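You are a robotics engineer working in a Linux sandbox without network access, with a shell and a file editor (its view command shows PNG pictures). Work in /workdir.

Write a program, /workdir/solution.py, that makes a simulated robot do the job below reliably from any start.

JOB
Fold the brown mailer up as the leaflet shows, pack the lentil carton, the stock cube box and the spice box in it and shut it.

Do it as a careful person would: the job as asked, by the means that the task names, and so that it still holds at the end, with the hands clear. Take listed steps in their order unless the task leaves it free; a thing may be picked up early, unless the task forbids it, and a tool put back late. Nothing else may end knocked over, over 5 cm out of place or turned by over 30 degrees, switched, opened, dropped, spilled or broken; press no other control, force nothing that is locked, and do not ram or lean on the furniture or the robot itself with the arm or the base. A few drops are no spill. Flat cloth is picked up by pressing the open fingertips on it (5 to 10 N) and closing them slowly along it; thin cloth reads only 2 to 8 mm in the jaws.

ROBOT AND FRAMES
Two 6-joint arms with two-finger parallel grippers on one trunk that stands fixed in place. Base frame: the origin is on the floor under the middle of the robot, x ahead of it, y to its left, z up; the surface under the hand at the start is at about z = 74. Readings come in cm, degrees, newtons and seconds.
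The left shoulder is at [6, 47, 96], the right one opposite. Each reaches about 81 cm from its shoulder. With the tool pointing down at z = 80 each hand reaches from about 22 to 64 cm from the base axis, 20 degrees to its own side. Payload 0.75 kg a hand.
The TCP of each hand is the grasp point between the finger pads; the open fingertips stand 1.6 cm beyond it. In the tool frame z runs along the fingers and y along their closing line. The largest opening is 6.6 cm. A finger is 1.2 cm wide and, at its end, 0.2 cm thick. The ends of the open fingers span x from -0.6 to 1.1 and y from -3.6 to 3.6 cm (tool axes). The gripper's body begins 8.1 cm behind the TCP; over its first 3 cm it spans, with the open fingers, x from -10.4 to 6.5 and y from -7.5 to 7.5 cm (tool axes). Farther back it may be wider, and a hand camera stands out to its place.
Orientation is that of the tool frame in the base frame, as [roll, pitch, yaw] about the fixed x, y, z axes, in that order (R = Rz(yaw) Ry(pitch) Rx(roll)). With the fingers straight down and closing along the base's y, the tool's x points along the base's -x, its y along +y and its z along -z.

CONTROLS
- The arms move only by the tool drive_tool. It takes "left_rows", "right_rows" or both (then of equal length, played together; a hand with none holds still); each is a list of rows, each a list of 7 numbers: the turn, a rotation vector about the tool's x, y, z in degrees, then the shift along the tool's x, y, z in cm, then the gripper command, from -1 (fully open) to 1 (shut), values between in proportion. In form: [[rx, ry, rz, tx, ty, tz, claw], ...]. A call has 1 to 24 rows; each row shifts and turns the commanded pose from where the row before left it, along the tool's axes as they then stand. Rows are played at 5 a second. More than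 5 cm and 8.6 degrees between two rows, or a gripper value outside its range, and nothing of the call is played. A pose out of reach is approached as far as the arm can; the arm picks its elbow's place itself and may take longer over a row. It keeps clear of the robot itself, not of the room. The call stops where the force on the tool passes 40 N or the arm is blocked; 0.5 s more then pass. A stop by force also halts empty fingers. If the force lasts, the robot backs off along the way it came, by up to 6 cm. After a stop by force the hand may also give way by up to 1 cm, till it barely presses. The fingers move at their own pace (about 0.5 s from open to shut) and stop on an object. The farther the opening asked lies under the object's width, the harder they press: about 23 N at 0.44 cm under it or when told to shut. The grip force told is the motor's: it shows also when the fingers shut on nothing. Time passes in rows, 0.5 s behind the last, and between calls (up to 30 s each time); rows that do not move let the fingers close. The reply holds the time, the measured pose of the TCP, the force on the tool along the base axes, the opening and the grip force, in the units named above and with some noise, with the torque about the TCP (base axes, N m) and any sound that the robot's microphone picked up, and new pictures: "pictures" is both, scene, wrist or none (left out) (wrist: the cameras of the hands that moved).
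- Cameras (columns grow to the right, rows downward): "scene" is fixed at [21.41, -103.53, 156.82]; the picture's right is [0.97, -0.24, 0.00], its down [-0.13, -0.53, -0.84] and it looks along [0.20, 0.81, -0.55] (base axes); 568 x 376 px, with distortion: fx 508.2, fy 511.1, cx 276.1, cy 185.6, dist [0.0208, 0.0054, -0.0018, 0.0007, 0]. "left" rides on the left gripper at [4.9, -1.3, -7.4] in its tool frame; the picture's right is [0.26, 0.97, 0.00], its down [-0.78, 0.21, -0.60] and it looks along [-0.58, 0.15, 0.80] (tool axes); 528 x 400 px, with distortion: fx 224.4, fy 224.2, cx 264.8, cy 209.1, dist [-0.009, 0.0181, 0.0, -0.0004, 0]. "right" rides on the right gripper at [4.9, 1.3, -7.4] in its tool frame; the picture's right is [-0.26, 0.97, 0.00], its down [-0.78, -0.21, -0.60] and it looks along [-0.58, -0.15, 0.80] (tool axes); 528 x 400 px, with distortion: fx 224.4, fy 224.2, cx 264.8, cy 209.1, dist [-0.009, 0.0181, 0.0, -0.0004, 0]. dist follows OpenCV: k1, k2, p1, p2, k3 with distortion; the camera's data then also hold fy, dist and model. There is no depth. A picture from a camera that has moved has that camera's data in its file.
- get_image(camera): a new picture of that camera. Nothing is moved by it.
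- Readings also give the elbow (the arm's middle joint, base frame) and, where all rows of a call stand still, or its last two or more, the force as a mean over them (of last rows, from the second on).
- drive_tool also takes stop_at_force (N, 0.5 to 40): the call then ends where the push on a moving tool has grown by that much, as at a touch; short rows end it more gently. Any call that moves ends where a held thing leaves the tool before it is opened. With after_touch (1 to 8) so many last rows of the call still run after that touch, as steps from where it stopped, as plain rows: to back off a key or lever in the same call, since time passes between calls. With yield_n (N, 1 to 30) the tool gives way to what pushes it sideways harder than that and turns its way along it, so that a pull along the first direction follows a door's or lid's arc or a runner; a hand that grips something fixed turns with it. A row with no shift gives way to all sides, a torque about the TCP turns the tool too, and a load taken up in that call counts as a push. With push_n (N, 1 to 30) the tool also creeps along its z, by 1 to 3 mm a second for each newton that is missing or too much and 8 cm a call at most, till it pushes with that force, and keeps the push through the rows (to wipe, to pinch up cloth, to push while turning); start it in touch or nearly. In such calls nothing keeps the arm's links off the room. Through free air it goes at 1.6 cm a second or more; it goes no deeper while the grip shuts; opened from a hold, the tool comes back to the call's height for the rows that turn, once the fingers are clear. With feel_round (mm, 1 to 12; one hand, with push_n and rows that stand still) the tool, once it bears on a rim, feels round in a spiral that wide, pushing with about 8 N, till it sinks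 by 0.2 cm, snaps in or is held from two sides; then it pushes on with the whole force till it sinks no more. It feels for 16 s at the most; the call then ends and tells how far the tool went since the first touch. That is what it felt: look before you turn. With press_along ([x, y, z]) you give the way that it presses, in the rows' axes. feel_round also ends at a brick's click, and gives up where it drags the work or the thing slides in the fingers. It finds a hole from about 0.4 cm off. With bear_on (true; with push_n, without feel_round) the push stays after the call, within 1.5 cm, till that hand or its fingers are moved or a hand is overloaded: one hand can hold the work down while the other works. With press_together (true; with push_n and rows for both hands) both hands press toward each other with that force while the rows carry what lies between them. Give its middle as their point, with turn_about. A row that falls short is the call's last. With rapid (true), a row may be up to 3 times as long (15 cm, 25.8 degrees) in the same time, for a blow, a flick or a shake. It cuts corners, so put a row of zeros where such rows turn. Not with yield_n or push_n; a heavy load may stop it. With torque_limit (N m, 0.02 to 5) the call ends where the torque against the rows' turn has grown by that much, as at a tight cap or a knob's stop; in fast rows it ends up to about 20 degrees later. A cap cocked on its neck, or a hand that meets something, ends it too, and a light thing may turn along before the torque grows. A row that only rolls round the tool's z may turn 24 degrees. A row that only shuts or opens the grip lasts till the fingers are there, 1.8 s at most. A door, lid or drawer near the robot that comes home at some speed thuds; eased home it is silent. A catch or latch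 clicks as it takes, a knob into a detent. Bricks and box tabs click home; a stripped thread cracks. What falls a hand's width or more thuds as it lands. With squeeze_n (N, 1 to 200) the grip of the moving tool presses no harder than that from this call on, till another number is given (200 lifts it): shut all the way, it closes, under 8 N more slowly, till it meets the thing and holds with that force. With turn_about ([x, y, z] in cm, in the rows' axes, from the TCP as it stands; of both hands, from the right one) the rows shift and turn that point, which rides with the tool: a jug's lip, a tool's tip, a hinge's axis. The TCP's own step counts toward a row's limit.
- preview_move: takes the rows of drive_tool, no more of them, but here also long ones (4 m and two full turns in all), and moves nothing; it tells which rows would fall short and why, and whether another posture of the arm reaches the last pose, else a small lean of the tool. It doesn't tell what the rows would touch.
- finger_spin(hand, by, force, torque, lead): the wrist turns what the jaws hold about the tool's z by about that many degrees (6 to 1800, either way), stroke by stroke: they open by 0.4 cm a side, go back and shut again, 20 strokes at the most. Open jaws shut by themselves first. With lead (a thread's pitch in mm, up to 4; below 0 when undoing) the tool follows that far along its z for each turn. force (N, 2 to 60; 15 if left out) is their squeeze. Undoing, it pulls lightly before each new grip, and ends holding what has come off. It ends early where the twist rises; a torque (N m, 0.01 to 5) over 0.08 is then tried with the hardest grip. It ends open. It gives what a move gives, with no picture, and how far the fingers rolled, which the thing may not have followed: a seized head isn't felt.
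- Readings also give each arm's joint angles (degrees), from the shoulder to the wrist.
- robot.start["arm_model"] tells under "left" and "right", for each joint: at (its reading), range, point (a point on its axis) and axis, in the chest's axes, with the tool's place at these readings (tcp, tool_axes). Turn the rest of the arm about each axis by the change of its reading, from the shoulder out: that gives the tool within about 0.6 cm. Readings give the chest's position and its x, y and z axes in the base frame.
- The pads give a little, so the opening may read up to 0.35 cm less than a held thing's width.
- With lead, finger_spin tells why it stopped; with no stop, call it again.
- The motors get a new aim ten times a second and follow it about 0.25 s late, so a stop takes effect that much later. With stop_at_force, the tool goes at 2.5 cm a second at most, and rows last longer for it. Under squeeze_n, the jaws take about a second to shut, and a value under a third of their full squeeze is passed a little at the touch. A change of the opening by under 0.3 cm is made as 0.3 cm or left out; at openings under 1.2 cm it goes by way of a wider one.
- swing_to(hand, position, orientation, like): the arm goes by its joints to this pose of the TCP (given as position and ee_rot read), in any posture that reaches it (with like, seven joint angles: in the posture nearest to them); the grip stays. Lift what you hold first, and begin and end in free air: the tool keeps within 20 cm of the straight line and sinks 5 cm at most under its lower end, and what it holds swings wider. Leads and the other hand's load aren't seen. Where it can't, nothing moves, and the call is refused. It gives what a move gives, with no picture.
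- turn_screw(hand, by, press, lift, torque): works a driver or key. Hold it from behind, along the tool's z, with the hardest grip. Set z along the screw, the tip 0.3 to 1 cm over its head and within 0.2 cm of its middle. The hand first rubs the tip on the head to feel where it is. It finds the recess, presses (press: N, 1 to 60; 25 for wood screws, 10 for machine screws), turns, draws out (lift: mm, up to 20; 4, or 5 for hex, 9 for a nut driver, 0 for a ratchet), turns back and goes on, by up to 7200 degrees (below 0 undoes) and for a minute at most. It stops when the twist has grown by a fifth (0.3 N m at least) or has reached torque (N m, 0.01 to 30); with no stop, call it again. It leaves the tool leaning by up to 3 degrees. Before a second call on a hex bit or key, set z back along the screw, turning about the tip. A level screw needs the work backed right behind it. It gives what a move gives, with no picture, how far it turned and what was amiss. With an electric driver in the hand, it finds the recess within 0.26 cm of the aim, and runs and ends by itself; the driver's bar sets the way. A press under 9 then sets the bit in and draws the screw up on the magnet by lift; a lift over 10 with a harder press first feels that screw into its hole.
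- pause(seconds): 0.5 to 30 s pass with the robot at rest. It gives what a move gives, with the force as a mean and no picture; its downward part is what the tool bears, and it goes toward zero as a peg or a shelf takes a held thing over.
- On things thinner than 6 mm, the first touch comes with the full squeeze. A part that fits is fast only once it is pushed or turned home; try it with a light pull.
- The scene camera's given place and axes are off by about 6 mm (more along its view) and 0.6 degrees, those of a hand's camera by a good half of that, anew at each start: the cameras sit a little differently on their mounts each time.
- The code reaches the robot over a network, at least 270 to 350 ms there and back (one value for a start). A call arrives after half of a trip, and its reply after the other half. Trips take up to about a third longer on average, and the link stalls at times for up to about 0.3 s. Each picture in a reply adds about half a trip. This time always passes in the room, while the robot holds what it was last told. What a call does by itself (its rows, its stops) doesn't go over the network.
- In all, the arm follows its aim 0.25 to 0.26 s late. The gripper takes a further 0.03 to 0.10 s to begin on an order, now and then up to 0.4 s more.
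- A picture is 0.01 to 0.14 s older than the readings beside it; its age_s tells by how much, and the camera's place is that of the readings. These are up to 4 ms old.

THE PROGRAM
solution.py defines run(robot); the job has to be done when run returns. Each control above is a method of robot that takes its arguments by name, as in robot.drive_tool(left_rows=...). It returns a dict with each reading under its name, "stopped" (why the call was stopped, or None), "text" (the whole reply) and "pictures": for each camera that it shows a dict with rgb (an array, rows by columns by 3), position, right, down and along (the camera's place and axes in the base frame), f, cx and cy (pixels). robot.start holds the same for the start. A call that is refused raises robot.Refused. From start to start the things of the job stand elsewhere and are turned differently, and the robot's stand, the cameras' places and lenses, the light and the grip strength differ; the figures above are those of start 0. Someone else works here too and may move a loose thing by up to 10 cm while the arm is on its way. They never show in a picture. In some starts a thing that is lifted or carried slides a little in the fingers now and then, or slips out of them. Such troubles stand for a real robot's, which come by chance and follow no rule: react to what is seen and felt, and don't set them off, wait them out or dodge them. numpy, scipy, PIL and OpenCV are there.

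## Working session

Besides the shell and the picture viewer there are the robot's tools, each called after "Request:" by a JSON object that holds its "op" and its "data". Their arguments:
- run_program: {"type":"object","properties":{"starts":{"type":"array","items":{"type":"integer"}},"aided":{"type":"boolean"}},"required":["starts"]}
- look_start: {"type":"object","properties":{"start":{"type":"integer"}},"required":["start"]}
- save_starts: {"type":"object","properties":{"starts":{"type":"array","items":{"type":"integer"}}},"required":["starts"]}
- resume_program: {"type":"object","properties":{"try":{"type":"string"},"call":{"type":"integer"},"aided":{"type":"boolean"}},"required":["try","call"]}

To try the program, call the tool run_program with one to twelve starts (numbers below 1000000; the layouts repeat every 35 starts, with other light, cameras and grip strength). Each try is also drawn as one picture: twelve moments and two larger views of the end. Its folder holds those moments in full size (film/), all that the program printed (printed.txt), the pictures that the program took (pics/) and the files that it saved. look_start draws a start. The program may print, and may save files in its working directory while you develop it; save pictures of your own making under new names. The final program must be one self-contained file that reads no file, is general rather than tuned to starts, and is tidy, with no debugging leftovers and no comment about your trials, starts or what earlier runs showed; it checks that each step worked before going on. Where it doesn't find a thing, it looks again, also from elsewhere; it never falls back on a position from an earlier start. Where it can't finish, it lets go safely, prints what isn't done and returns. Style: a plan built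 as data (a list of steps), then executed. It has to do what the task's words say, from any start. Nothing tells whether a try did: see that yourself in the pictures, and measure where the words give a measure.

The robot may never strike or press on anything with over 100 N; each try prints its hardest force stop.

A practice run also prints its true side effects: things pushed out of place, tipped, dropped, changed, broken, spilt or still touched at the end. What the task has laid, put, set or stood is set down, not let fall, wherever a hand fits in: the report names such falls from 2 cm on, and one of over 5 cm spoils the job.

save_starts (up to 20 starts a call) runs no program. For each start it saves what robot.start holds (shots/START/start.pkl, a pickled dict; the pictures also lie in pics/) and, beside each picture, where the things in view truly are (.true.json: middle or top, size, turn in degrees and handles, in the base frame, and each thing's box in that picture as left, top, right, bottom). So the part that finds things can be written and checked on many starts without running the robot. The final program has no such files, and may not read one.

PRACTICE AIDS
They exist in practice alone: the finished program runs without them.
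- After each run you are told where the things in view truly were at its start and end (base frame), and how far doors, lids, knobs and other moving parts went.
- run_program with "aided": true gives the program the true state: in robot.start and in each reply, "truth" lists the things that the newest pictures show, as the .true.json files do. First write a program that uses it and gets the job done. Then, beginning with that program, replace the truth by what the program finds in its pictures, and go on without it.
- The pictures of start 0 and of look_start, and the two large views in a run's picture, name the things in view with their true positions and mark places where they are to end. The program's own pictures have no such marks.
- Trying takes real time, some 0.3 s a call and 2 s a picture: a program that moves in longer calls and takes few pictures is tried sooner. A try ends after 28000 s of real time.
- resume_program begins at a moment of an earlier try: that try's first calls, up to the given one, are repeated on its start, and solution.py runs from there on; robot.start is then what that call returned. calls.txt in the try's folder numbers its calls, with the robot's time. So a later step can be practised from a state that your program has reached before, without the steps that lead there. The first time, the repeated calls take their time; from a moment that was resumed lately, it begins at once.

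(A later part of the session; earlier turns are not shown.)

Request:
{"op": "run_program", "data": {"starts": [0,1,2,31,34,7,9,12], "aided": true}}

```text
start 0: the program ran to its end; ended at 1474 s after 717 calls; force stops 1, the hardest at 40 N; side effects: none; picture: runs/066_start0/film.png
truly, at the start (base frame, cm): brown mailer middle [33.6, -3.4, 74.1], turned -93.0 degrees; lentil carton middle [42.2, 25.1, 74.9], turned -101.0 degrees; brown mailer inside top [34.0, -3.4, 74.3], turned -93.0 degrees; stock cube box middle [47.4, 14.7, 74.9], turned -113.0 degrees; spice box middle [50.0, -24.7, 74.9], turned -76.0 degrees; brown mailer right outer wall middle [33.0, -16.1, 74.1], turned to -0.0 degrees (shut 90.0, open 0.0); brown mailer right wall top middle [32.8, -19.4, 74.1], turned to 0.0 degrees (shut 90.0, open 0.0); brown mailer right back ear middle [41.7, -15.9, 74.1], turned to 0.0 degrees (shut 90.0, open 0.0); brown mailer back wall middle [42.4, -3.8, 74.1], turned to -0.0 degrees (shut 90.0, open 0.0); brown mailer right front ear middle [24.4, -15.0, 74.1], turned to -0.0 degrees (shut 90.0, open 0.0); brown mailer front wall middle [24.9, -2.9, 74.1], turned to 0.0 degrees (shut 90.0, open 0.0); brown mailer right inner wall middle [32.7, -22.5, 74.1], turned to 0.0 degrees (shut 90.0, open 0.0); brown mailer left wall top middle [34.4, 12.6, 74.1], turned to 0.0 degrees (shut 90.0, open 0.0); brown mailer left outer wall middle [34.3, 9.3, 74.1], turned to -0.0 degrees (shut 90.0, open 0.0); brown mailer left inner wall middle [34.6, 15.8, 74.1], turned to 0.0 degrees (shut 90.0, open 0.0); brown mailer right lid wing middle [50.6, -15.1, 74.1], turned to 0.0 degrees (shut 90.0, open 0.0)
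truly, at the end (base frame, cm): brown mailer middle [42.1, 1.4, 74.2], turned -76.0 degrees; lentil carton middle [41.6, 6.1, 75.2], turned -76.0 degrees; brown mailer inside top [42.5, 1.5, 74.3], turned -76.0 degrees; stock cube box middle [43.9, -3.5, 75.2], turned -75.0 degrees; spice box middle [42.2, 1.1, 75.2], turned -76.0 degrees; brown mailer left lid wing middle [39.8, 9.7, 81.6], turned to 94.0 degrees (shut 90.0, open 0.0); brown mailer left wall top middle [39.8, 10.7, 79.9], turned to 94.2 degrees (shut 90.0, open 0.0); brown mailer right lid wing middle [45.7, -8.8, 83.5], turned to -4.0 degrees (shut 90.0, open 0.0); brown mailer left outer wall middle [39.7, 11.0, 77.1], turned to 89.6 degrees (shut 90.0, open 0.0); brown mailer left inner wall middle [39.9, 10.3, 77.0], turned to 85.1 degrees (shut 90.0, open 0.0); brown mailer right wall top middle [44.4, -7.8, 79.9], turned to 94.9 degrees (shut 90.0, open 0.0); brown mailer tuck flap middle [36.3, 0.0, 85.6], turned to 58.4 degrees (shut 90.0, open 0.0); brown mailer right outer wall middle [44.5, -8.1, 77.1], turned to 89.6 degrees (shut 90.0, open 0.0); brown mailer right inner wall middle [44.3, -7.5, 77.0], turned to 84.3 degrees (shut 90.0, open 0.0); eight-sided hub middle [26.0, -38.5, 77.9], turned -90.0 degrees; brown mailer lid middle [43.1, 1.7, 83.3], turned to 53.5 degrees (shut 90.0, open 0.0)
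truly, parts that move: brown mailer right outer wall turns from 90 (shut) to 0 (open) degrees: -0 at the start, -0.2 to 90.6 on the way, 89.6 at the end; brown mailer right wall top turns from 90 (shut) to 0 (open) degrees: 0 at the start, -0.4 to 98.2 on the way, 94.9 at the end; brown mailer right back ear turns from 90 (shut) to 0 (open) degrees: 0 at the start, -13.2 to 161.3 on the way, 89.5 at the end; brown mailer back wall turns from 90 (shut) to 0 (open) degrees: -0 at the start, -0.1 to 147.5 on the way, 91.3 at the end; brown mailer right front ear turns from 90 (shut) to 0 (open) degrees: -0 at the start, -35.8 to 163.9 on the way, 89.5 at the end; brown mailer front wall turns from 90 (shut) to 0 (open) degrees: 0 at the start, 0 to 148.2 on the way, 91.2 at the end; brown mailer right inner wall turns from 90 (shut) to 0 (open) degrees: 0 at the start, 0 to 105.3 on the way, 84.3 at the end; brown mailer left wall top turns from 90 (shut) to 0 (open) degrees: 0 at the start, -0.1 to 98.7 on the way, 94.2 at the end
FAILED at 29 shut the lid: it does not look right

start 1: the program ran to its end; ended at 1280 s after 662 calls; force stops 0; side effects: none; picture: runs/066_start1/film.png
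truly, at the start (base frame, cm): brown mailer middle [31.2, -1.5, 74.1], turned -68.0 degrees; lentil carton middle [43.7, 27.7, 74.9], turned -89.0 degrees; brown mailer inside top [31.6, -1.4, 74.3], turned -68.0 degrees; stock cube box middle [53.2, 21.8, 74.9], turned -88.0 degrees; spice box middle [54.1, -15.7, 74.9], turned -126.0 degrees; brown mailer right outer wall middle [36.1, -13.3, 74.1], turned to -0.0 degrees (shut 90.0, open 0.0); brown mailer right wall top middle [37.3, -16.3, 74.1], turned to 0.0 degrees (shut 90.0, open 0.0); brown mailer right front ear middle [27.8, -16.0, 74.1], turned to -0.0 degrees (shut 90.0, open 0.0); brown mailer right inner wall middle [38.5, -19.2, 74.1], turned to 0.0 degrees (shut 90.0, open 0.0); brown mailer right back ear middle [43.8, -9.4, 74.1], turned to 0.0 degrees (shut 90.0, open 0.0); brown mailer left back ear middle [34.6, 13.0, 74.1], turned to 0.0 degrees (shut 90.0, open 0.0); brown mailer left wall top middle [25.1, 13.3, 74.1], turned to 0.0 degrees (shut 90.0, open 0.0); brown mailer left outer wall middle [26.3, 10.3, 74.1], turned to -0.0 degrees (shut 90.0, open 0.0); brown mailer front wall middle [23.1, -4.9, 74.1], turned to 0.0 degrees (shut 90.0, open 0.0); brown mailer left inner wall middle [23.9, 16.2, 74.1], turned to 0.0 degrees (shut 90.0, open 0.0); brown mailer back wall middle [39.3, 1.9, 74.1], turned to -0.0 degrees (shut 90.0, open 0.0)
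truly, at the end (base frame, cm): brown mailer right wall top middle [37.7, -8.8, 79.9], turned to 94.0 degrees (shut 90.0, open 0.0); brown mailer left wall top middle [38.6, 10.2, 79.9], turned to 93.9 degrees (shut 90.0, open 0.0); brown mailer right outer wall middle [37.7, -9.2, 77.1], turned to 89.5 degrees (shut 90.0, open 0.0); brown mailer right lid wing middle [37.7, -7.9, 77.6], turned to 92.5 degrees (shut 90.0, open 0.0); brown mailer right inner wall middle [37.7, -8.5, 77.1], turned to 85.3 degrees (shut 90.0, open 0.0); brown mailer left outer wall middle [38.6, 10.5, 77.1], turned to 89.5 degrees (shut 90.0, open 0.0); brown mailer left lid wing middle [38.6, 9.2, 77.6], turned to 93.5 degrees (shut 90.0, open 0.0); brown mailer left inner wall middle [38.6, 9.8, 77.1], turned to 85.4 degrees (shut 90.0, open 0.0); eight-sided hub middle [26.0, -38.5, 77.9], turned -90.0 degrees; brown mailer lid middle [38.2, 0.7, 79.7], turned to 91.0 degrees (shut 90.0, open 0.0); brown mailer front wall middle [32.2, 0.9, 77.0], turned to 89.2 degrees (shut 90.0, open 0.0); brown mailer tuck flap middle [32.5, 0.9, 76.9], turned to 88.6 degrees (shut 90.0, open 0.0); marble foot middle [40.0, -38.5, 76.7], turned -90.0 degrees; brown mailer back wall middle [44.0, 0.4, 77.1], turned to 91.3 degrees (shut 90.0, open 0.0); yoghurt maker cover middle [34.2, 56.0, 79.6], turned 180.0 degrees; square post middle [54.5, -43.0, 75.2], turned -98.0 degrees
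truly, parts that move: brown mailer right outer wall turns from 90 (shut) to 0 (open) degrees: -0 at the start, -0.2 to 90.5 on the way, 89.5 at the end; brown mailer right wall top turns from 90 (shut) to 0 (open) degrees: 0 at the start, -0.1 to 98.2 on the way, 94 at the end; brown mailer right front ear turns from 90 (shut) to 0 (open) degrees: -0 at the start, -37 to 160 on the way, 89.5 at the end; brown mailer right inner wall turns from 90 (shut) to 0 (open) degrees: 0 at the start, 0 to 98.8 on the way, 85.3 at the end; brown mailer right back ear turns from 90 (shut) to 0 (open) degrees: 0 at the start, -14.1 to 161.6 on the way, 89.5 at the end; brown mailer left back ear turns from 90 (shut) to 0 (open) degrees: 0 at the start, -37.3 to 162 on the way, 89.5 at the end; brown mailer left wall top turns from 90 (shut) to 0 (open) degrees: 0 at the start, -0.1 to 98.5 on the way, 93.9 at the end; brown mailer left outer wall turns from 90 (shut) to 0 (open) degrees: -0 at the start, -0.5 to 90.5 on the way, 89.5 at the end
done

start 2: the program ran to its end; ended at 1418 s after 677 calls; force stops 0; side effects: none; picture: runs/066_start2/film.png
truly, at the start (base frame, cm): brown mailer middle [28.7, -0.3, 74.1], turned -72.0 degrees; lentil carton middle [52.8, 27.2, 74.9], turned -98.0 degrees; brown mailer inside top [29.1, -0.2, 74.3], turned -72.0 degrees; stock cube box middle [58.7, 16.9, 74.9], turned -73.0 degrees; spice box middle [57.2, -24.7, 74.9], turned -84.0 degrees; brown mailer left lid wing middle [42.0, 15.4, 74.1], turned to 0.0 degrees (shut 90.0, open 0.0); brown mailer left back ear middle [33.2, 13.9, 74.1], turned to 0.0 degrees (shut 90.0, open 0.0); brown mailer left wall top middle [23.7, 14.9, 74.1], turned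 to 0.0 degrees (shut 90.0, open 0.0); brown mailer left outer wall middle [24.7, 11.9, 74.1], turned to -0.0 degrees (shut 90.0, open 0.0); brown mailer left inner wall middle [22.8, 18.0, 74.1], turned to 0.0 degrees (shut 90.0, open 0.0); brown mailer lid middle [45.3, 5.1, 74.1], turned to -0.0 degrees (shut 90.0, open 0.0); brown mailer back wall middle [37.1, 2.4, 74.1], turned to -0.0 degrees (shut 90.0, open 0.0); brown mailer right outer wall middle [32.6, -12.4, 74.1], turned to -0.0 degrees (shut 90.0, open 0.0); brown mailer right wall top middle [33.6, -15.5, 74.1], turned to 0.0 degrees (shut 90.0, open 0.0); brown mailer right back ear middle [40.6, -9.1, 74.1], turned to 0.0 degrees (shut 90.0, open 0.0); brown mailer right inner wall middle [34.6, -18.5, 74.1], turned to 0.0 degrees (shut 90.0, open 0.0)
truly, at the end (base frame, cm): brown mailer right wall top middle [38.4, -8.6, 79.9], turned to 90.8 degrees (shut 90.0, open 0.0); brown mailer left wall top middle [38.7, 10.5, 79.9], turned to 93.7 degrees (shut 90.0, open 0.0); brown mailer right outer wall middle [38.4, -8.9, 77.1], turned to 89.5 degrees (shut 90.0, open 0.0); brown mailer left outer wall middle [38.7, 10.8, 77.1], turned to 89.5 degrees (shut 90.0, open 0.0); brown mailer right lid wing middle [38.4, -7.7, 77.6], turned to 92.7 degrees (shut 90.0, open 0.0); brown mailer right inner wall middle [38.4, -8.2, 77.1], turned to 88.5 degrees (shut 90.0, open 0.0); brown mailer left lid wing middle [38.7, 9.5, 77.6], turned to 93.4 degrees (shut 90.0, open 0.0); brown mailer left inner wall middle [38.7, 10.1, 77.1], turned to 85.6 degrees (shut 90.0, open 0.0); eight-sided hub middle [26.0, -38.5, 77.9], turned -90.0 degrees; brown mailer lid middle [38.6, 0.9, 79.7], turned to 91.3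 degrees (shut 90.0, open 0.0); brown mailer front wall middle [32.6, 1.0, 77.0], turned to 89.3 degrees (shut 90.0, open 0.0); brown mailer tuck flap middle [32.9, 1.0, 76.9], turned to 88.3 degrees (shut 90.0, open 0.0); marble foot middle [40.0, -38.5, 76.7], turned -90.0 degrees; brown mailer back wall middle [44.4, 0.8, 77.1], turned to 91.0 degrees (shut 90.0, open 0.0); yoghurt maker cover middle [34.2, 56.0, 79.6], turned 180.0 degrees; square post middle [54.5, -43.0, 75.2], turned -98.0 degrees
truly, parts that move: brown mailer left lid wing turns from 90 (shut) to 0 (open) degrees: 0 at the start, 0 to 162.1 on the way, 93.4 at the end; brown mailer left back ear turns from 90 (shut) to 0 (open) degrees: 0 at the start, -39 to 160.8 on the way, 89.5 at the end; brown mailer left wall top turns from 90 (shut) to 0 (open) degrees: 0 at the start, -0.3 to 98.5 on the way, 93.7 at the end; brown mailer left outer wall turns from 90 (shut) to 0 (open) degrees: -0 at the start, -0.2 to 90.6 on the way, 89.5 at the end; brown mailer left inner wall turns from 90 (shut) to 0 (open) degrees: 0 at the start, 0 to 103.5 on the way, 85.6 at the end; brown mailer lid turns from 90 (shut) to 0 (open) degrees: -0 at the start, -4.5 to 91.3 on the way, 91.3 at the end; brown mailer back wall turns from 90 (shut) to 0 (open) degrees: -0 at the start, -0.7 to 148.8 on the way, 91 at the end; brown mailer right outer wall turns from 90 (shut) to 0 (open) degrees: -0 at the start, -0.2 to 90.5 on the way, 89.5 at the end
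FAILED at 29 shut the lid: it does not look right

start 31: the program ran to its end; ended at 1191 s after 629 calls; force stops 0; side effects: none; picture: runs/066_start31/film.png
truly, at the start (base frame, cm): brown mailer middle [33.7, -4.3, 74.1], turned -92.0 degrees; lentil carton middle [49.2, 29.7, 74.9], turned -79.0 degrees; brown mailer inside top [34.1, -4.4, 74.3], turned -92.0 degrees; stock cube box middle [55.6, 17.4, 74.9], turned -89.0 degrees; spice box middle [52.9, -26.2, 74.9], turned -94.0 degrees; brown mailer left inner wall middle [34.5, 14.8, 74.1], turned to 0.0 degrees (shut 90.0, open 0.0); brown mailer left wall top middle [34.4, 11.6, 74.1], turned to 0.0 degrees (shut 90.0, open 0.0); brown mailer left outer wall middle [34.2, 8.4, 74.1], turned to -0.0 degrees (shut 90.0, open 0.0); brown mailer left back ear middle [42.9, 7.4, 74.1], turned to 0.0 degrees (shut 90.0, open 0.0); brown mailer left front ear middle [25.5, 8.1, 74.1], turned to -0.0 degrees (shut 90.0, open 0.0); brown mailer right outer wall middle [33.2, -17.1, 74.1], turned to -0.0 degrees (shut 90.0, open 0.0); brown mailer right wall top middle [33.1, -20.3, 74.1], turned to 0.0 degrees (shut 90.0, open 0.0); brown mailer right front ear middle [24.6, -16.1, 74.1], turned to -0.0 degrees (shut 90.0, open 0.0); brown mailer right inner wall middle [32.9, -23.5, 74.1], turned to 0.0 degrees (shut 90.0, open 0.0); brown mailer right back ear middle [41.9, -16.8, 74.1], turned to 0.0 degrees (shut 90.0, open 0.0); brown mailer left lid wing middle [51.7, 5.8, 74.1], turned to 0.0 degrees (shut 90.0, open 0.0)
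truly, at the end (base frame, cm): brown mailer middle [38.0, 0.8, 74.1], turned -91.0 degrees; lentil carton middle [38.7, 5.7, 75.2], turned -91.0 degrees; brown mailer inside top [38.4, 0.8, 74.3], turned -91.0 degrees; stock cube box middle [38.5, -3.6, 75.2], turned -91.0 degrees; spice box middle [38.6, 0.9, 75.2], turned -91.0 degrees; brown mailer left wall top middle [38.1, 10.4, 79.9], turned to 91.0 degrees (shut 90.0, open 0.0); brown mailer left lid wing middle [44.0, 11.6, 85.8], turned to 1.1 degrees (shut 90.0, open 0.0); brown mailer left front ear middle [34.8, 10.4, 76.9], turned to 89.5 degrees (shut 90.0, open 0.0); brown mailer left outer wall middle [38.1, 10.7, 77.1], turned to 89.5 degrees (shut 90.0, open 0.0); brown mailer left inner wall middle [38.1, 10.0, 77.1], turned to 88.3 degrees (shut 90.0, open 0.0); brown mailer right lid wing middle [43.8, -10.0, 85.8], turned to -1.0 degrees (shut 90.0, open 0.0); brown mailer right wall top middle [37.9, -8.7, 79.9], turned to 94.1 degrees (shut 90.0, open 0.0); brown mailer right outer wall middle [37.9, -9.0, 77.1], turned to 89.5 degrees (shut 90.0, open 0.0); brown mailer right inner wall middle [37.9, -8.3, 77.1], turned to 85.2 degrees (shut 90.0, open 0.0); eight-sided hub middle [26.0, -38.5, 77.9], turned -90.0 degrees; brown mailer right back ear middle [41.2, -8.7, 76.9], turned to 89.5 degrees (shut 90.0, open 0.0)
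truly, parts that move: brown mailer left inner wall turns from 90 (shut) to 0 (open) degrees: 0 at the start, 0 to 109.2 on the way, 88.3 at the end; brown mailer left wall top turns from 90 (shut) to 0 (open) degrees: 0 at the start, 0 to 99.1 on the way, 91 at the end; brown mailer left outer wall turns from 90 (shut) to 0 (open) degrees: -0 at the start, -0.1 to 90.7 on the way, 89.5 at the end; brown mailer left back ear turns from 90 (shut) to 0 (open) degrees: 0 at the start, -39.3 to 161 on the way, 89.5 at the end; brown mailer left front ear turns from 90 (shut) to 0 (open) degrees: -0 at the start, -29.6 to 170.6 on the way, 89.5 at the end; brown mailer right outer wall turns from 90 (shut) to 0 (open) degrees: -0 at the start, -0.2 to 90.5 on the way, 89.5 at the end; brown mailer right wall top turns from 90 (shut) to 0 (open) degrees: 0 at the start, -0.1 to 98.7 on the way, 94.1 at the end; brown mailer right front ear turns from 90 (shut) to 0 (open) degrees: -0 at the start, -36.1 to 159.9 on the way, 89.5 at the end
FAILED at 24 make room for the wings: it does not look right

start 34: the program ran to its end; ended at 956 s after 459 calls; force stops 2, the hardest at 44 N; side effects: none; picture: runs/066_start34/film.png
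truly, at the start (base frame, cm): brown mailer middle [36.0, 1.8, 74.1], turned -99.0 degrees; lentil carton middle [41.9, 32.1, 74.9], turned -119.0 degrees; brown mailer inside top [36.4, 1.7, 74.3], turned -99.0 degrees; stock cube box middle [54.1, 24.4, 74.9], turned -91.0 degrees; spice box middle [57.5, -21.5, 74.9], turned -82.0 degrees; brown mailer right outer wall middle [34.1, -10.8, 74.1], turned to -0.0 degrees (shut 90.0, open 0.0); brown mailer right wall top middle [33.6, -14.0, 74.1], turned to 0.0 degrees (shut 90.0, open 0.0); brown mailer right inner wall middle [33.1, -17.2, 74.1], turned to 0.0 degrees (shut 90.0, open 0.0); brown mailer left inner wall middle [38.8, 20.7, 74.1], turned to 0.0 degrees (shut 90.0, open 0.0); brown mailer right front ear middle [25.6, -8.9, 74.1], turned to -0.0 degrees (shut 90.0, open 0.0); brown mailer right back ear middle [42.7, -11.5, 74.1], turned to 0.0 degrees (shut 90.0, open 0.0); brown mailer left wall top middle [38.3, 17.6, 74.1], turned to 0.0 degrees (shut 90.0, open 0.0); brown mailer left outer wall middle [37.9, 14.4, 74.1], turned to -0.0 degrees (shut 90.0, open 0.0); brown mailer left front ear middle [29.2, 15.0, 74.1], turned to -0.0 degrees (shut 90.0, open 0.0); brown mailer front wall middle [27.3, 3.1, 74.1], turned to 0.0 degrees (shut 90.0, open 0.0); brown mailer back wall middle [44.7, 0.5, 74.1], turned to -0.0 degrees (shut 90.0, open 0.0)
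truly, at the end (base frame, cm): brown mailer middle [43.3, 23.8, 74.1], turned -99.0 degrees; lentil carton middle [50.8, 36.4, 74.9], turned -83.0 degrees; brown mailer inside top [43.6, 23.7, 74.3], turned -99.0 degrees; stock cube box middle [55.9, 27.8, 74.9], turned -83.0 degrees; spice box middle [57.5, -21.5, 74.9], turned -82.0 degrees; brown mailer front wall middle [37.3, 24.7, 77.0], turned to 88.4 degrees (shut 90.0, open 0.0); brown mailer left wall top middle [44.8, 33.2, 79.9], turned to 94.1 degrees (shut 90.0, open 0.0); brown mailer tuck flap middle [49.2, 22.8, 94.0], turned to -0.0 degrees (shut 90.0, open 0.0); brown mailer left front ear middle [41.4, 33.7, 77.0], turned to 89.5 degrees (shut 90.0, open 0.0); brown mailer lid middle [49.1, 22.8, 85.7], turned to 0.1 degrees (shut 90.0, open 0.0); brown mailer left lid wing middle [50.8, 33.5, 85.8], turned to 1.2 degrees (shut 90.0, open 0.0); brown mailer left inner wall middle [44.7, 32.8, 77.1], turned to 85.2 degrees (shut 90.0, open 0.0); brown mailer left outer wall middle [44.8, 33.5, 77.1], turned to 89.5 degrees (shut 90.0, open 0.0); brown mailer right front ear middle [38.4, 14.9, 77.0], turned to 89.6 degrees (shut 90.0, open 0.0); brown mailer right inner wall middle [41.4, 12.2, 81.5], turned to 19.1 degrees (shut 90.0, open 0.0); brown mailer back wall middle [49.1, 22.8, 77.1], turned to 89.7 degrees (shut 90.0, open 0.0)
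truly, parts that move: brown mailer right outer wall turns from 90 (shut) to 0 (open) degrees: -0 at the start, -0.2 to 90.5 on the way, 49.1 at the end; brown mailer right wall top turns from 90 (shut) to 0 (open) degrees: 0 at the start, -0.5 to 98.4 on the way, 57.7 at the end; brown mailer right inner wall turns from 90 (shut) to 0 (open) degrees: 0 at the start, 0 to 42.8 on the way, 19.1 at the end; brown mailer left inner wall turns from 90 (shut) to 0 (open) degrees: 0 at the start, 0 to 101.7 on the way, 85.2 at the end; brown mailer right front ear turns from 90 (shut) to 0 (open) degrees: -0 at the start, -37 to 159.2 on the way, 89.6 at the end; brown mailer right back ear turns from 90 (shut) to 0 (open) degrees: 0 at the start, -17.5 to 160.9 on the way, 89.4 at the end; brown mailer left wall top turns from 90 (shut) to 0 (open) degrees: 0 at the start, -0.1 to 98.7 on the way, 94.1 at the end; brown mailer left outer wall turns from 90 (shut) to 0 (open) degrees: -0 at the start, -0.2 to 90.6 on the way, 89.5 at the end
FAILED at 17 roll the right side in: stopped in row 21 (left hand): the force on the tool passed its limit at 44 N (the readings are from after the stop); the commanded pose is now the measured one

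start 7: the program ran to its end; ended at 1370 s after 676 calls; force stops 0; side effects: none; picture: runs/066_start7/film.png
truly, at the start (base frame, cm): brown mailer middle [30.6, 7.3, 74.1], turned -109.0 degrees; lentil carton middle [50.3, 27.5, 74.9], turned -106.0 degrees; brown mailer inside top [31.0, 7.2, 74.3], turned -109.0 degrees; stock cube box middle [52.6, 18.9, 74.9], turned -92.0 degrees; spice box middle [63.2, -10.0, 74.9], turned -98.0 degrees; brown mailer left inner wall middle [36.7, 25.5, 74.1], turned to 0.0 degrees (shut 90.0, open 0.0); brown mailer right back ear middle [35.0, -6.9, 74.1], turned to 0.0 degrees (shut 90.0, open 0.0); brown mailer left wall top middle [35.7, 22.5, 74.1], turned to 0.0 degrees (shut 90.0, open 0.0); brown mailer right outer wall middle [26.5, -4.7, 74.1], turned to -0.0 degrees (shut 90.0, open 0.0); brown mailer right lid wing middle [43.8, -8.5, 74.1], turned to 0.0 degrees (shut 90.0, open 0.0); brown mailer right wall top middle [25.5, -7.8, 74.1], turned to 0.0 degrees (shut 90.0, open 0.0); brown mailer left outer wall middle [34.7, 19.4, 74.1], turned to -0.0 degrees (shut 90.0, open 0.0); brown mailer back wall middle [39.0, 4.5, 74.1], turned to -0.0 degrees (shut 90.0, open 0.0); brown mailer right inner wall middle [24.5, -10.8, 74.1], turned to 0.0 degrees (shut 90.0, open 0.0); brown mailer left front ear middle [26.2, 21.6, 74.1], turned to -0.0 degrees (shut 90.0, open 0.0); brown mailer lid middle [47.1, 1.8, 74.1], turned to -0.0 degrees (shut 90.0, open 0.0)
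truly, at the end (base frame, cm): brown mailer right wall top middle [38.3, -8.7, 80.0], turned to 86.7 degrees (shut 90.0, open 0.0); brown mailer left wall top middle [39.4, 10.3, 79.9], turned to 94.0 degrees (shut 90.0, open 0.0); brown mailer right outer wall middle [38.3, -9.0, 77.1], turned to 89.5 degrees (shut 90.0, open 0.0); brown mailer left outer wall middle [39.4, 10.7, 77.1], turned to 89.5 degrees (shut 90.0, open 0.0); brown mailer right inner wall middle [38.4, -8.3, 77.1], turned to 92.6 degrees (shut 90.0, open 0.0); brown mailer right lid wing middle [38.4, -7.6, 77.6], turned to 96.7 degrees (shut 90.0, open 0.0); brown mailer left lid wing middle [39.3, 9.4, 77.6], turned to 93.9 degrees (shut 90.0, open 0.0); brown mailer left inner wall middle [39.3, 9.9, 77.1], turned to 85.2 degrees (shut 90.0, open 0.0); eight-sided hub middle [26.0, -38.5, 77.9], turned -90.0 degrees; brown mailer lid middle [38.9, 0.8, 79.7], turned to 91.3 degrees (shut 90.0, open 0.0); brown mailer front wall middle [32.9, 1.1, 77.0], turned to 89.3 degrees (shut 90.0, open 0.0); brown mailer tuck flap middle [33.2, 1.1, 76.9], turned to 88.3 degrees (shut 90.0, open 0.0); marble foot middle [40.0, -38.5, 76.7], turned -90.0 degrees; brown mailer back wall middle [44.7, 0.5, 77.1], turned to 91.1 degrees (shut 90.0, open 0.0); square post middle [54.5, -43.0, 75.2], turned -98.0 degrees; yoghurt maker cover middle [34.2, 56.0, 79.6], turned 180.0 degrees
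truly, parts that move: brown mailer left inner wall turns from 90 (shut) to 0 (open) degrees: 0 at the start, 0 to 109.2 on the way, 85.2 at the end; brown mailer right back ear turns from 90 (shut) to 0 (open) degrees: 0 at the start, -17.5 to 162.7 on the way, 89.5 at the end; brown mailer left wall top turns from 90 (shut) to 0 (open) degrees: 0 at the start, -0.1 to 98.8 on the way, 94 at the end; brown mailer right outer wall turns from 90 (shut) to 0 (open) degrees: -0 at the start, -0.2 to 90.5 on the way, 89.5 at the end; brown mailer right lid wing turns from 90 (shut) to 0 (open) degrees: 0 at the start, -3.5 to 167.9 on the way, 96.7 at the end; brown mailer right wall top turns from 90 (shut) to 0 (open) degrees: 0 at the start, -0.3 to 98.5 on the way, 86.7 at the end; brown mailer left outer wall turns from 90 (shut) to 0 (open) degrees: -0 at the start, -0.2 to 90.6 on the way, 89.5 at the end; brown mailer back wall turns from 90 (shut) to 0 (open) degrees: -0 at the start, -0 to 149.6 on the way, 91.1 at the end
done

start 9: the program ran to its end; ended at 1056 s after 543 calls; force stops 0; side effects: none; picture: runs/066_start9/film.png
truly, at the start (base frame, cm): brown mailer middle [34.4, -4.4, 74.1], turned -81.0 degrees; lentil carton middle [41.4, 27.6, 74.9], turned -57.0 degrees; brown mailer inside top [34.8, -4.3, 74.3], turned -81.0 degrees; stock cube box middle [47.1, 17.8, 74.9], turned -55.0 degrees; spice box middle [55.4, -20.4, 74.9], turned -55.0 degrees; brown mailer right outer wall middle [36.4, -17.0, 74.1], turned to -0.0 degrees (shut 90.0, open 0.0); brown mailer right front ear middle [27.7, -17.6, 74.1], turned to -0.0 degrees (shut 90.0, open 0.0); brown mailer right wall top middle [36.9, -20.1, 74.1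], turned to 0.0 degrees (shut 90.0, open 0.0); brown mailer right inner wall middle [37.4, -23.3, 74.1], turned to 0.0 degrees (shut 90.0, open 0.0); brown mailer front wall middle [25.8, -5.7, 74.1], turned to 0.0 degrees (shut 90.0, open 0.0); brown mailer right back ear middle [44.9, -15.0, 74.1], turned to 0.0 degrees (shut 90.0, open 0.0); brown mailer back wall middle [43.2, -3.0, 74.1], turned to -0.0 degrees (shut 90.0, open 0.0); brown mailer left inner wall middle [31.5, 14.6, 74.1], turned to 0.0 degrees (shut 90.0, open 0.0); brown mailer left wall top middle [32.0, 11.4, 74.1], turned to 0.0 degrees (shut 90.0, open 0.0); brown mailer left outer wall middle [32.5, 8.2, 74.1], turned to -0.0 degrees (shut 90.0, open 0.0); brown mailer left back ear middle [41.1, 8.9, 74.1], turned to 0.0 degrees (shut 90.0, open 0.0)
truly, at the end (base frame, cm): brown mailer middle [43.1, 32.4, 74.2], turned -112.0 degrees; lentil carton middle [51.8, 42.3, 74.9], turned -112.0 degrees; brown mailer inside top [43.5, 32.2, 74.3], turned -112.0 degrees; stock cube box middle [55.4, 28.3, 74.9], turned -82.0 degrees; spice box middle [58.6, -22.0, 74.9], turned -89.0 degrees; brown mailer right inner wall middle [37.6, 19.0, 82.0], turned to 19.2 degrees (shut 90.0, open 0.0); brown mailer right lid wing middle [44.6, 20.1, 85.8], turned to -1.1 degrees (shut 90.0, open 0.0); brown mailer right front ear middle [36.5, 24.9, 77.0], turned to 91.1 degrees (shut 90.0, open 0.0); brown mailer tuck flap middle [48.8, 30.1, 94.0], turned to -0.0 degrees (shut 90.0, open 0.0); brown mailer front wall middle [37.6, 34.6, 77.0], turned to 89.1 degrees (shut 90.0, open 0.0); brown mailer lid middle [48.7, 30.1, 85.7], turned to 0.1 degrees (shut 90.0, open 0.0); brown mailer right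 wall top middle [37.9, 19.7, 79.0], turned to 6.8 degrees (shut 90.0, open 0.0); brown mailer right outer wall middle [38.7, 21.6, 76.4], turned to 51.1 degrees (shut 90.0, open 0.0); brown mailer right back ear middle [42.6, 22.5, 77.0], turned to 92.7 degrees (shut 90.0, open 0.0); brown mailer back wall middle [48.6, 30.1, 77.1], turned to 89.3 degrees (shut 90.0, open 0.0); brown mailer left wall top middle [46.8, 41.2, 79.9], turned to 94.9 degrees (shut 90.0, open 0.0)
truly, parts that move: brown mailer right outer wall turns from 90 (shut) to 0 (open) degrees: -0 at the start, -0.2 to 90.5 on the way, 51.1 at the end; brown mailer right front ear turns from 90 (shut) to 0 (open) degrees: -0 at the start, -36.3 to 158.2 on the way, 91.1 at the end; brown mailer right wall top turns from 90 (shut) to 0 (open) degrees: 0 at the start, -0.5 to 18.3 on the way, 6.8 at the end; brown mailer right inner wall turns from 90 (shut) to 0 (open) degrees: 0 at the start, 0 to 42.8 on the way, 19.2 at the end; brown mailer front wall turns from 90 (shut) to 0 (open) degrees: 0 at the start, 0 to 148.6 on the way, 89.1 at the end; brown mailer right back ear turns from 90 (shut) to 0 (open) degrees: 0 at the start, -16.3 to 162 on the way, 92.7 at the end; brown mailer back wall turns from 90 (shut) to 0 (open) degrees: -0 at the start, -0.1 to 149.1 on the way, 89.3 at the end; brown mailer left inner wall turns from 90 (shut) to 0 (open) degrees: 0 at the start, 0 to 105.4 on the way, 85 at the end
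FAILED at 17 roll the right side in: the right hand cannot reach [37.1 23.  79.9]

start 12: the program ran to its end; ended at 944 s after 499 calls; force stops 0; side effects: none; picture: runs/066_start12/film.png
truly, at the start (base frame, cm): brown mailer middle [34.4, -7.7, 74.1], turned -82.0 degrees; lentil carton middle [41.2, 31.1, 74.9], turned -86.0 degrees; brown mailer inside top [34.8, -7.6, 74.3], turned -82.0 degrees; stock cube box middle [55.3, 14.3, 74.9], turned -67.0 degrees; spice box middle [58.9, -24.2, 74.9], turned -91.0 degrees; brown mailer left inner wall middle [31.8, 11.3, 74.1], turned to 0.0 degrees (shut 90.0, open 0.0); brown mailer right outer wall middle [36.2, -20.3, 74.1], turned to -0.0 degrees (shut 90.0, open 0.0); brown mailer left wall top middle [32.2, 8.1, 74.1], turned to 0.0 degrees (shut 90.0, open 0.0); brown mailer front wall middle [25.7, -8.9, 74.1], turned to 0.0 degrees (shut 90.0, open 0.0); brown mailer right front ear middle [27.5, -20.9, 74.1], turned to -0.0 degrees (shut 90.0, open 0.0); brown mailer left outer wall middle [32.7, 4.9, 74.1], turned to -0.0 degrees (shut 90.0, open 0.0); brown mailer right wall top middle [36.6, -23.5, 74.1], turned to 0.0 degrees (shut 90.0, open 0.0); brown mailer back wall middle [43.2, -6.5, 74.1], turned to -0.0 degrees (shut 90.0, open 0.0); brown mailer right back ear middle [44.7, -18.5, 74.1], turned to 0.0 degrees (shut 90.0, open 0.0); brown mailer left back ear middle [41.3, 5.5, 74.1], turned to 0.0 degrees (shut 90.0, open 0.0); brown mailer right inner wall middle [37.1, -26.7, 74.1], turned to 0.0 degrees (shut 90.0, open 0.0)
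truly, at the end (base frame, cm): brown mailer middle [36.9, 0.3, 74.1], turned -87.0 degrees; lentil carton middle [37.0, 3.8, 75.2], turned -88.0 degrees; brown mailer inside top [37.3, 0.3, 74.3], turned -87.0 degrees; stock cube box middle [55.1, 28.0, 74.9], turned -83.0 degrees; spice box middle [58.9, -24.2, 74.9], turned -91.0 degrees; brown mailer left lid wing middle [42.6, 11.4, 85.8], turned to 1.1 degrees (shut 90.0, open 0.0); brown mailer tuck flap middle [43.4, 0.6, 94.0], turned to -0.2 degrees (shut 90.0, open 0.0); brown mailer left wall top middle [36.5, 9.8, 79.9], turned to 94.0 degrees (shut 90.0, open 0.0); brown mailer left outer wall middle [36.5, 10.1, 77.1], turned to 89.5 degrees (shut 90.0, open 0.0); brown mailer lid middle [43.1, 0.6, 85.7], turned to -1.0 degrees (shut 90.0, open 0.0); brown mailer left inner wall middle [36.5, 9.4, 77.1], turned to 85.3 degrees (shut 90.0, open 0.0); brown mailer front wall middle [31.0, 0.0, 77.0], turned to 89.0 degrees (shut 90.0, open 0.0); eight-sided hub middle [26.0, -38.5, 77.9], turned -90.0 degrees; brown mailer back wall middle [42.9, 0.6, 77.1], turned to 89.0 degrees (shut 90.0, open 0.0); brown mailer right lid wing middle [43.7, -10.2, 85.8], turned to -1.0 degrees (shut 90.0, open 0.0); marble foot middle [40.0, -38.5, 76.7], turned -90.0 degrees
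truly, parts that move: brown mailer left inner wall turns from 90 (shut) to 0 (open) degrees: 0 at the start, 0 to 99.4 on the way, 85.3 at the end; brown mailer right outer wall turns from 90 (shut) to 0 (open) degrees: -0 at the start, -0.2 to 90.5 on the way, 89.6 at the end; brown mailer left wall top turns from 90 (shut) to 0 (open) degrees: 0 at the start, -0.1 to 98.9 on the way, 94 at the end; brown mailer front wall turns from 90 (shut) to 0 (open) degrees: 0 at the start, 0 to 149.5 on the way, 89 at the end; brown mailer right front ear turns from 90 (shut) to 0 (open) degrees: -0 at the start, -37.3 to 161.5 on the way, 89.5 at the end; brown mailer left outer wall turns from 90 (shut) to 0 (open) degrees: -0 at the start, -0.2 to 90.6 on the way, 89.5 at the end; brown mailer right wall top turns from 90 (shut) to 0 (open) degrees: 0 at the start, 0 to 98.7 on the way, 81.5 at the end; brown mailer back wall turns from 90 (shut) to 0 (open) degrees: -0 at the start, -0.1 to 149.8 on the way, 89 at the end
FAILED at 20 pack the lentil carton: the lentil carton is not to be seen
```

```bash
cd /workdir; python3 sum.py 66-66 | cut -c1-420; for s in 34 9; do sed -n '/^17 /,$p' runs/066_start$s/dev.txt | cut -c1-215 | head -17; done
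```

```text
066_start0 | FAILED at 29 shut the lid: it does not look right | err 0.2 q 0.72
    5x2:1>17 6x2:0>17 7:16 8:16 9:82 11:84 12:95,93 13:95,94 14:85,87 15:82,97cc 17x2:0,17>82,97cc !stopped in row 20 (left hand): the force on the to 22:le 2.1..7.4 st -7.9..-3.4 23:sp -2.9..1.7 24x2:le 1.9..6.9 st -7.4..-2.8 sp -2.7..1.8 26:94 27:37 29x3:51,64>53,59>54,58
066_start1 | done | err 0.3 q 0.8
    5:16 6:18 7:16 8:16 9:80 10x4: !a pose was out of reach !a pose was out of reach 11:84 12:92,93 13:95,93 14:86,88 15:81,98cc 17:85,94cc 22:le 2.0..7.1 st -8.9..-4.4 23:sp -3.7..0.9 24x2:le 2.1..7.2 st -7.4..-2.8 sp -2.6..1.9 26:94 27x2:37>93 29:91,89
066_start12 | FAILED at 20 pack the lentil carton: the lentil carton is not to be seen | err 0.2 q 0.77
    4x2: 5:16 6:19 7:14 8:16 9:83 10x2: 11:83 12:93,92 13:95,94 14:85,90 15:81,98cc 17:80,99cc 20x4: !the lentil carton is no longer where it was !the lentil carton is not to be seen !the lentil carton is not to be seen
066_start2 | FAILED at 29 shut the lid: it does not look right | err 0.1 q 0.75
    5:16 6:19 7x2:0>16 8:17 9:82 10x2: 11:84 12:92,94 13:97,93 14:86,90 15:83,97cc 17:80,99cc 22:le 2.2..7.3 st -8.3..-3.8 23:sp -2.9..1.6 24:le 2.3..7.5 st -7.2..-2.6 sp -2.5..2.2 26:94 27x2:38>93 29x3:91,88>91,88>91,88
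066_start31 | FAILED at 24 make room for the wings: it does not look right | err 0.2 q 0.8
    5:17 6:18 7:12 8:16 9:82 10x2: 11:84 12:92,93 13:99,93 14:87,90 15:81,98cc 17:80,99cc 20x2: !the lentil carton is no longer where it was 22:le 2.1..7.4 st -8.3..-3.7 23:sp -3.1..1.4 24x3:le 2.1..10.7 st -6.8..-2.2 sp -2.2..2.4
066_start34 | FAILED at 17 roll the right side in: stopped in row 21 (left hand): the force on the tool passed its limit at 44 N (the readings are from after the st | err 0.3 q 0.69
    5x4:0>0>0>17 6:17 7:17 8:15 9:82 11:84 12:92,93 13:96,94 14:88,90 15:81,98cc 17x3:-1,18>58,19>40,19 !the right hand cannot reach [38.1 16.  77.3] !stopped in row 21 (left hand): the force on the to
066_start7 | done | err 0.2 q 0.64
    2: !the stock cube box is no longer where it was 4x2: 5x2:1>18 6x2:0>18 7:16 8:17 9:84 11:83 12:93,94 13:94,94 14:88,89 15:80,99cc 17:80,99cc 22:le 2.1..7.3 st -8.7..-4.0 23:sp -3.2..1.3 24:le 2.4..7.5 st -7.2..-2.3 sp -2.5..2.4 26:94 27x2:26>97 29x2:91,88>91,88
066_start9 | FAILED at 17 roll the right side in: the right hand cannot reach [37.1 23.  79.9] | err 0.2 q 0.74
    3x2: !the spice box is no longer where it was 5x3:0>1>17 6x3:0>0>19 7:16 8:17 9:83 11:84 12:91,93 13:95,94 14:86,89 15:81,98cc 17x3:1,18>1,19>7,19 !the right hand cannot reach [38.3 16.  77.3] !the right hand cannot reach [37.1 23.  79.9]
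17 roll the right side in #349
  try
   [roll1464] [-0.1  0.2] -0.7 t0 Lt=95 Rfe=88 | l [-2.9  8.7  6.1] e[ 0.1 -0.1  0.2] w0.0 F[-2.  1. 22.]
   [roll1469] [-0.1  0.2] -0.7 t0 Lt=95 | l [-2.9  8.7  6.1] e[ 0.1 -0.1  0.2] w0.0 F[-2. -0. 22.] r [ -0.  -21.5   2.7] e[-0.   0.  -0.1] w5.0 F[-5. -2.  4.]
   [roll1470] [0.  0.3] -0.3 t0 Lt=95 Ro=23 | l [-2.9  8.7  6. ] e[ 0.1 -0.1  0.1] w0.0 F[-1. -0. 22.] r [  0.1 -21.5   9. ] e[ 0.1  0.1 -0.1] w5.0 F[ 6.  4. -5.]
   [roll1472] [0.  0.3] -0.3 t0 Lt=95 Rfe=88 Rbe=92 Ro=75 Rt=4 Ri=23 | l [-2.9  8.7  6. ] e[ 0.1 -0.1  0.1] w0.0 F[-2. -0. 22.] r [ -3.  -11.3   7.1] e[ 0.3 -0.2 -0.1] w1.48 F[-5. -5.  3.]
   [roll1474] [0.  0.3] -0.0 t0 Lt=95 Rfe=90 Rbe=92 Ro=90 Rt=9 Ri=28 | l [-2.9  8.7  6. ] e[ 0.1 -0.1  0.1] w0.0 F[-0. -2. 20.] r [-3.  -9.4  6.6] e[ 0.3 -0.1  0.1] w3.0 F[-6. -7.  5.]
   [roll1477] [0.5 7. ] -5.4 t0 Lt=95 Rfe=90 Ro=44 | l [-3.5  9.5  4.5] e[-0.5  0.7 -1.4] w0.0 F[ 2. -0.  3.] r [-3.4 -9.   3. ] e[-0.1 -0.3 -1. ] w3.88 F[-3. -4.  2.]
   [roll1481] [ 1.  11.5] -11.1 t0 Lt=94 Rfe=90 Ro=52 Ri=22 | l [-3.6  9.5  4.4] e[-0.6  0.7 -1.5] w0.0 F[ 0. -0.  2.] r [-3.2 -7.9  2.6] e[ 0.1 -0.1 -0.1] w4.28 F[ -6. -12.   3.]
   [roll1485] [ 1.  12.9] -9.2 t0 Lt=94 Rfe=90 Ro=39 | l [-3.6  9.6  4.3] e[-0.6  0.8 -1.6] w0.0 F[-1.  0.  2.] r [-3.3 -9.2  1.6] e[ 0.   0.  -0.1] w1.48 F[ 7. 14. -4.]
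   [roll1488] [ 1.  12.9] -9.2 t0 Lt=94 Rfe=90 Ro=39 | l [-3.6  9.6  4.3] e[-0.6  0.8 -1.6] w0.0 F[-1. -0.  2.] r [-3.3 -9.4  1.9] e[ 0.   0.1 -0.1] w1.88 F[ 8. 12. -4.]
   [roll1489] [ 1.  12.9] -9.2 t0 Lt=94 Rfe=90 Ro=39 | l [-3.6  9.6  4.3] e[-0.6  0.8 -1.6] w0.0 F[0. 1. 3.] r [-3.2 -9.4  2. ] e[ 0.1  0.  -0. ] w0.0 F[ 6. 12. -2.]
   [roll1490] [ 1.  12.9] -9.2 t0 Lt=94 Rfe=90 Ro=35 | l [-3.6  9.6  4.3] e[-0.6  0.8 -1.6] w0.0 F[ 1. -1.  2.] r [ -3.6 -10.1   0.2] e[-0.3 -0.6 -1.1] w0.0 F[ 2.  3. 12.]
   [roll1491] [ 1.  12.9] -9.2 t0 Lt=94 Rfe=90 Ro=35 | l [-3.6  9.6  4.3] e[-0.6  0.8 -1.6] w0.0 F[-0.  0.  3.] r [-3.6 -9.9  0.3] e[-0.3 -0.5 -1. ] w0.0 F[-5. -8.  2.]
   [roll1492] [ 1.  12.9] -9.2 t0 Lt=94 Rfe=90 Ro=35 | l [-3.6  9.6  4.3] e[-0.6  0.8 -1.6] w0.0 F[-0.  0.  2.] r [-3.5 -9.9  0.3] e[-0.2 -0.5 -1. ] w1.52 F[-3. -7. -1.]
   [roll1488] [ 0.9 12.9] -9.2 t0 Lt=94 Rfe=90 Ro=35 | l [-3.6  9.6  4.3] e[-0.6  0.8 -1.6] w0.0 F[-1.  1.  3.] r [-3.5 -9.6  1.7] e[-0.2 -0.2 -0.3] w1.92 F[ 0.  1. -4.]
   [roll1489] [ 0.9 12.9] -9.2 t0 Lt=94 Rfe=90 Ro=35 | l [-3.6  9.6  4.3] e[-0.6  0.8 -1.6] w0.0 F[0. 1. 1.] r [-3.3 -9.6  1.9] e[ 0.  -0.1 -0.1] w0.0 F[ 0. -0. -4.]
17 roll the right side in #426
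  try
   [roll1464] [-0.   0.3] -0.3 t0 Lbe=90 Li=86 | l [-2.8  8.7  6. ] e[ 0.2 -0.1  0.1] w0.0 F[ 0. -2. 22.]
   [roll1469] [-0.   0.3] -0.4 t0 Lbe=90 Li=85 | l [-2.8  8.7  5.9] e[ 0.2 -0.1  0. ] w0.0 F[-2. -1. 20.] r [  0.1 -21.5   2.8] e[0.1 0.  0. ] w5.01 F[ 6.  3. -5.]
   [roll1470] [0.2 0.4] 0.1 t1 Lbe=90 Li=85 Ro=23 Ri=19 | l [-2.8  8.8  5.9] e[ 0.2  0.  -0. ] w0.0 F[-0. -1. 18.] r [ -0.  -21.5   9. ] e[-0.  0.  0.] w5.01 F[ 6.  3. -5.]
   [roll1472] [0.2 0.4] 0.1 t1 Lbe=90 Li=85 Rfe=91 Ro=77 Rt=3 Ri=22 | l [-2.8  8.8  5.9] e[ 0.2  0.  -0. ] w0.0 F[-0. -1. 20.] r [ -3.1 -11.3   7.1] e[ 0.2 -0.2 -0.1] w1.48 F[-6. -6.  3.]
   [roll1474] [0.2 0.5] 0.8 t0 Lbe=90 Li=85 Rfe=91 Ro=90 Rt=9 Ri=27 | l [-2.8  8.8  5.9] e[ 0.2  0.  -0. ] w0.0 F[ 1. -2. 18.] r [-2.8 -9.5  6.5] e[ 0.5 -0.2  0.1] w2.97 F[-4. -8.  4.]
   [roll1477] [1.  7.3] -4.6 t0 Lbe=90 Li=85 Rfe=91 Ro=46 Ri=19 | l [-3.4  9.5  4.6] e[-0.4  0.7 -1.3] w0.0 F[1. 0. 3.] r [-3.2 -8.9  3.4] e[ 0.  -0.2 -0.6] w3.86 F[ 0. -1.  3.]
   [roll1481] [ 1.4 11.5] -10.2 t0 Li=85 Rfe=91 Ro=55 Ri=20 | l [-3.5  9.6  4.4] e[-0.5  0.8 -1.5] w0.0 F[0. 0. 2.] r [-3.4 -7.8  2.6] e[-0.1  0.  -0.1] w4.26 F[ -6. -12.   2.]
   [roll1485] [ 1.2 13.1] -8.4 t0 Li=85 Rfe=91 Ro=40 Ri=19 | l [-3.5  9.6  4.4] e[-0.5  0.8 -1.5] w0.0 F[-0.  0.  2.] r [-3.4 -9.2  1.6] e[-0.1  0.1 -0.1] w1.46 F[ 6. 13. -4.]
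   [roll1488] [ 1.2 13.1] -8.4 t0 Li=85 Rfe=91 Ro=40 Ri=19 | l [-3.5  9.7  4.4] e[-0.5  0.9 -1.5] w0.0 F[-0.  0.  1.] r [-3.3 -9.4  1.9] e[-0.   0.1 -0.1] w1.85 F[ 7. 12. -4.]
   [roll1489] [ 1.2 13.1] -8.4 t0 Li=85 Rfe=91 Ro=40 Ri=19 | l [-3.5  9.7  4.4] e[-0.5  0.9 -1.5] w0.0 F[0. 1. 2.] r [-3.3 -9.5  2. ] e[-0. -0.  0.] w0.0 F[ 3.  6. -4.]
   [roll1490] [ 1.3 13.1] -8.4 t0 Li=85 Rfe=91 Ro=35 | l [-3.5  9.7  4.3] e[-0.5  0.9 -1.6] w0.0 F[0. 0. 1.] r [ -3.7 -10.1   0.1] e[-0.4 -0.7 -1.2] w0.0 F[2. 5. 9.]
   [roll1491] [ 1.3 13.1] -8.4 t0 Li=85 Rfe=91 Ro=35 | l [-3.5  9.7  4.3] e[-0.5  0.9 -1.6] w0.0 F[-1.  1.  2.] r [ -3.6 -10.1   0.2] e[-0.3 -0.6 -1.1] w0.0 F[-4. -6.  0.]
   [roll1492] [ 1.3 13.1] -8.4 t0 Li=85 Rfe=91 Ro=35 | l [-3.5  9.7  4.3] e[-0.5  0.9 -1.6] w0.0 F[-0.  1.  1.] r [ -3.5 -10.    0.3] e[-0.2 -0.6 -1. ] w1.51 F[-3. -5.  0.]
   [roll1488] [ 1.3 13.1] -8.4 t0 Li=85 Rfe=91 Ro=35 | l [-3.5  9.7  4.3] e[-0.5  0.9 -1.6] w0.0 F[-1.  0.  1.] r [-3.4 -9.7  1.8] e[-0.1 -0.2 -0.2] w1.9 F[ 1.  2. -6.]
   [roll1489] [ 1.3 13.1] -8.4 t0 Li=85 Rfe=91 Ro=35 | l [-3.5  9.7  4.3] e[-0.5  0.9 -1.6] w0.0 F[-0.  0.  2.] r [-3.4 -9.6  1.9] e[-0.1 -0.2 -0.1] w0.0 F[ 3.  4. -4.]
```

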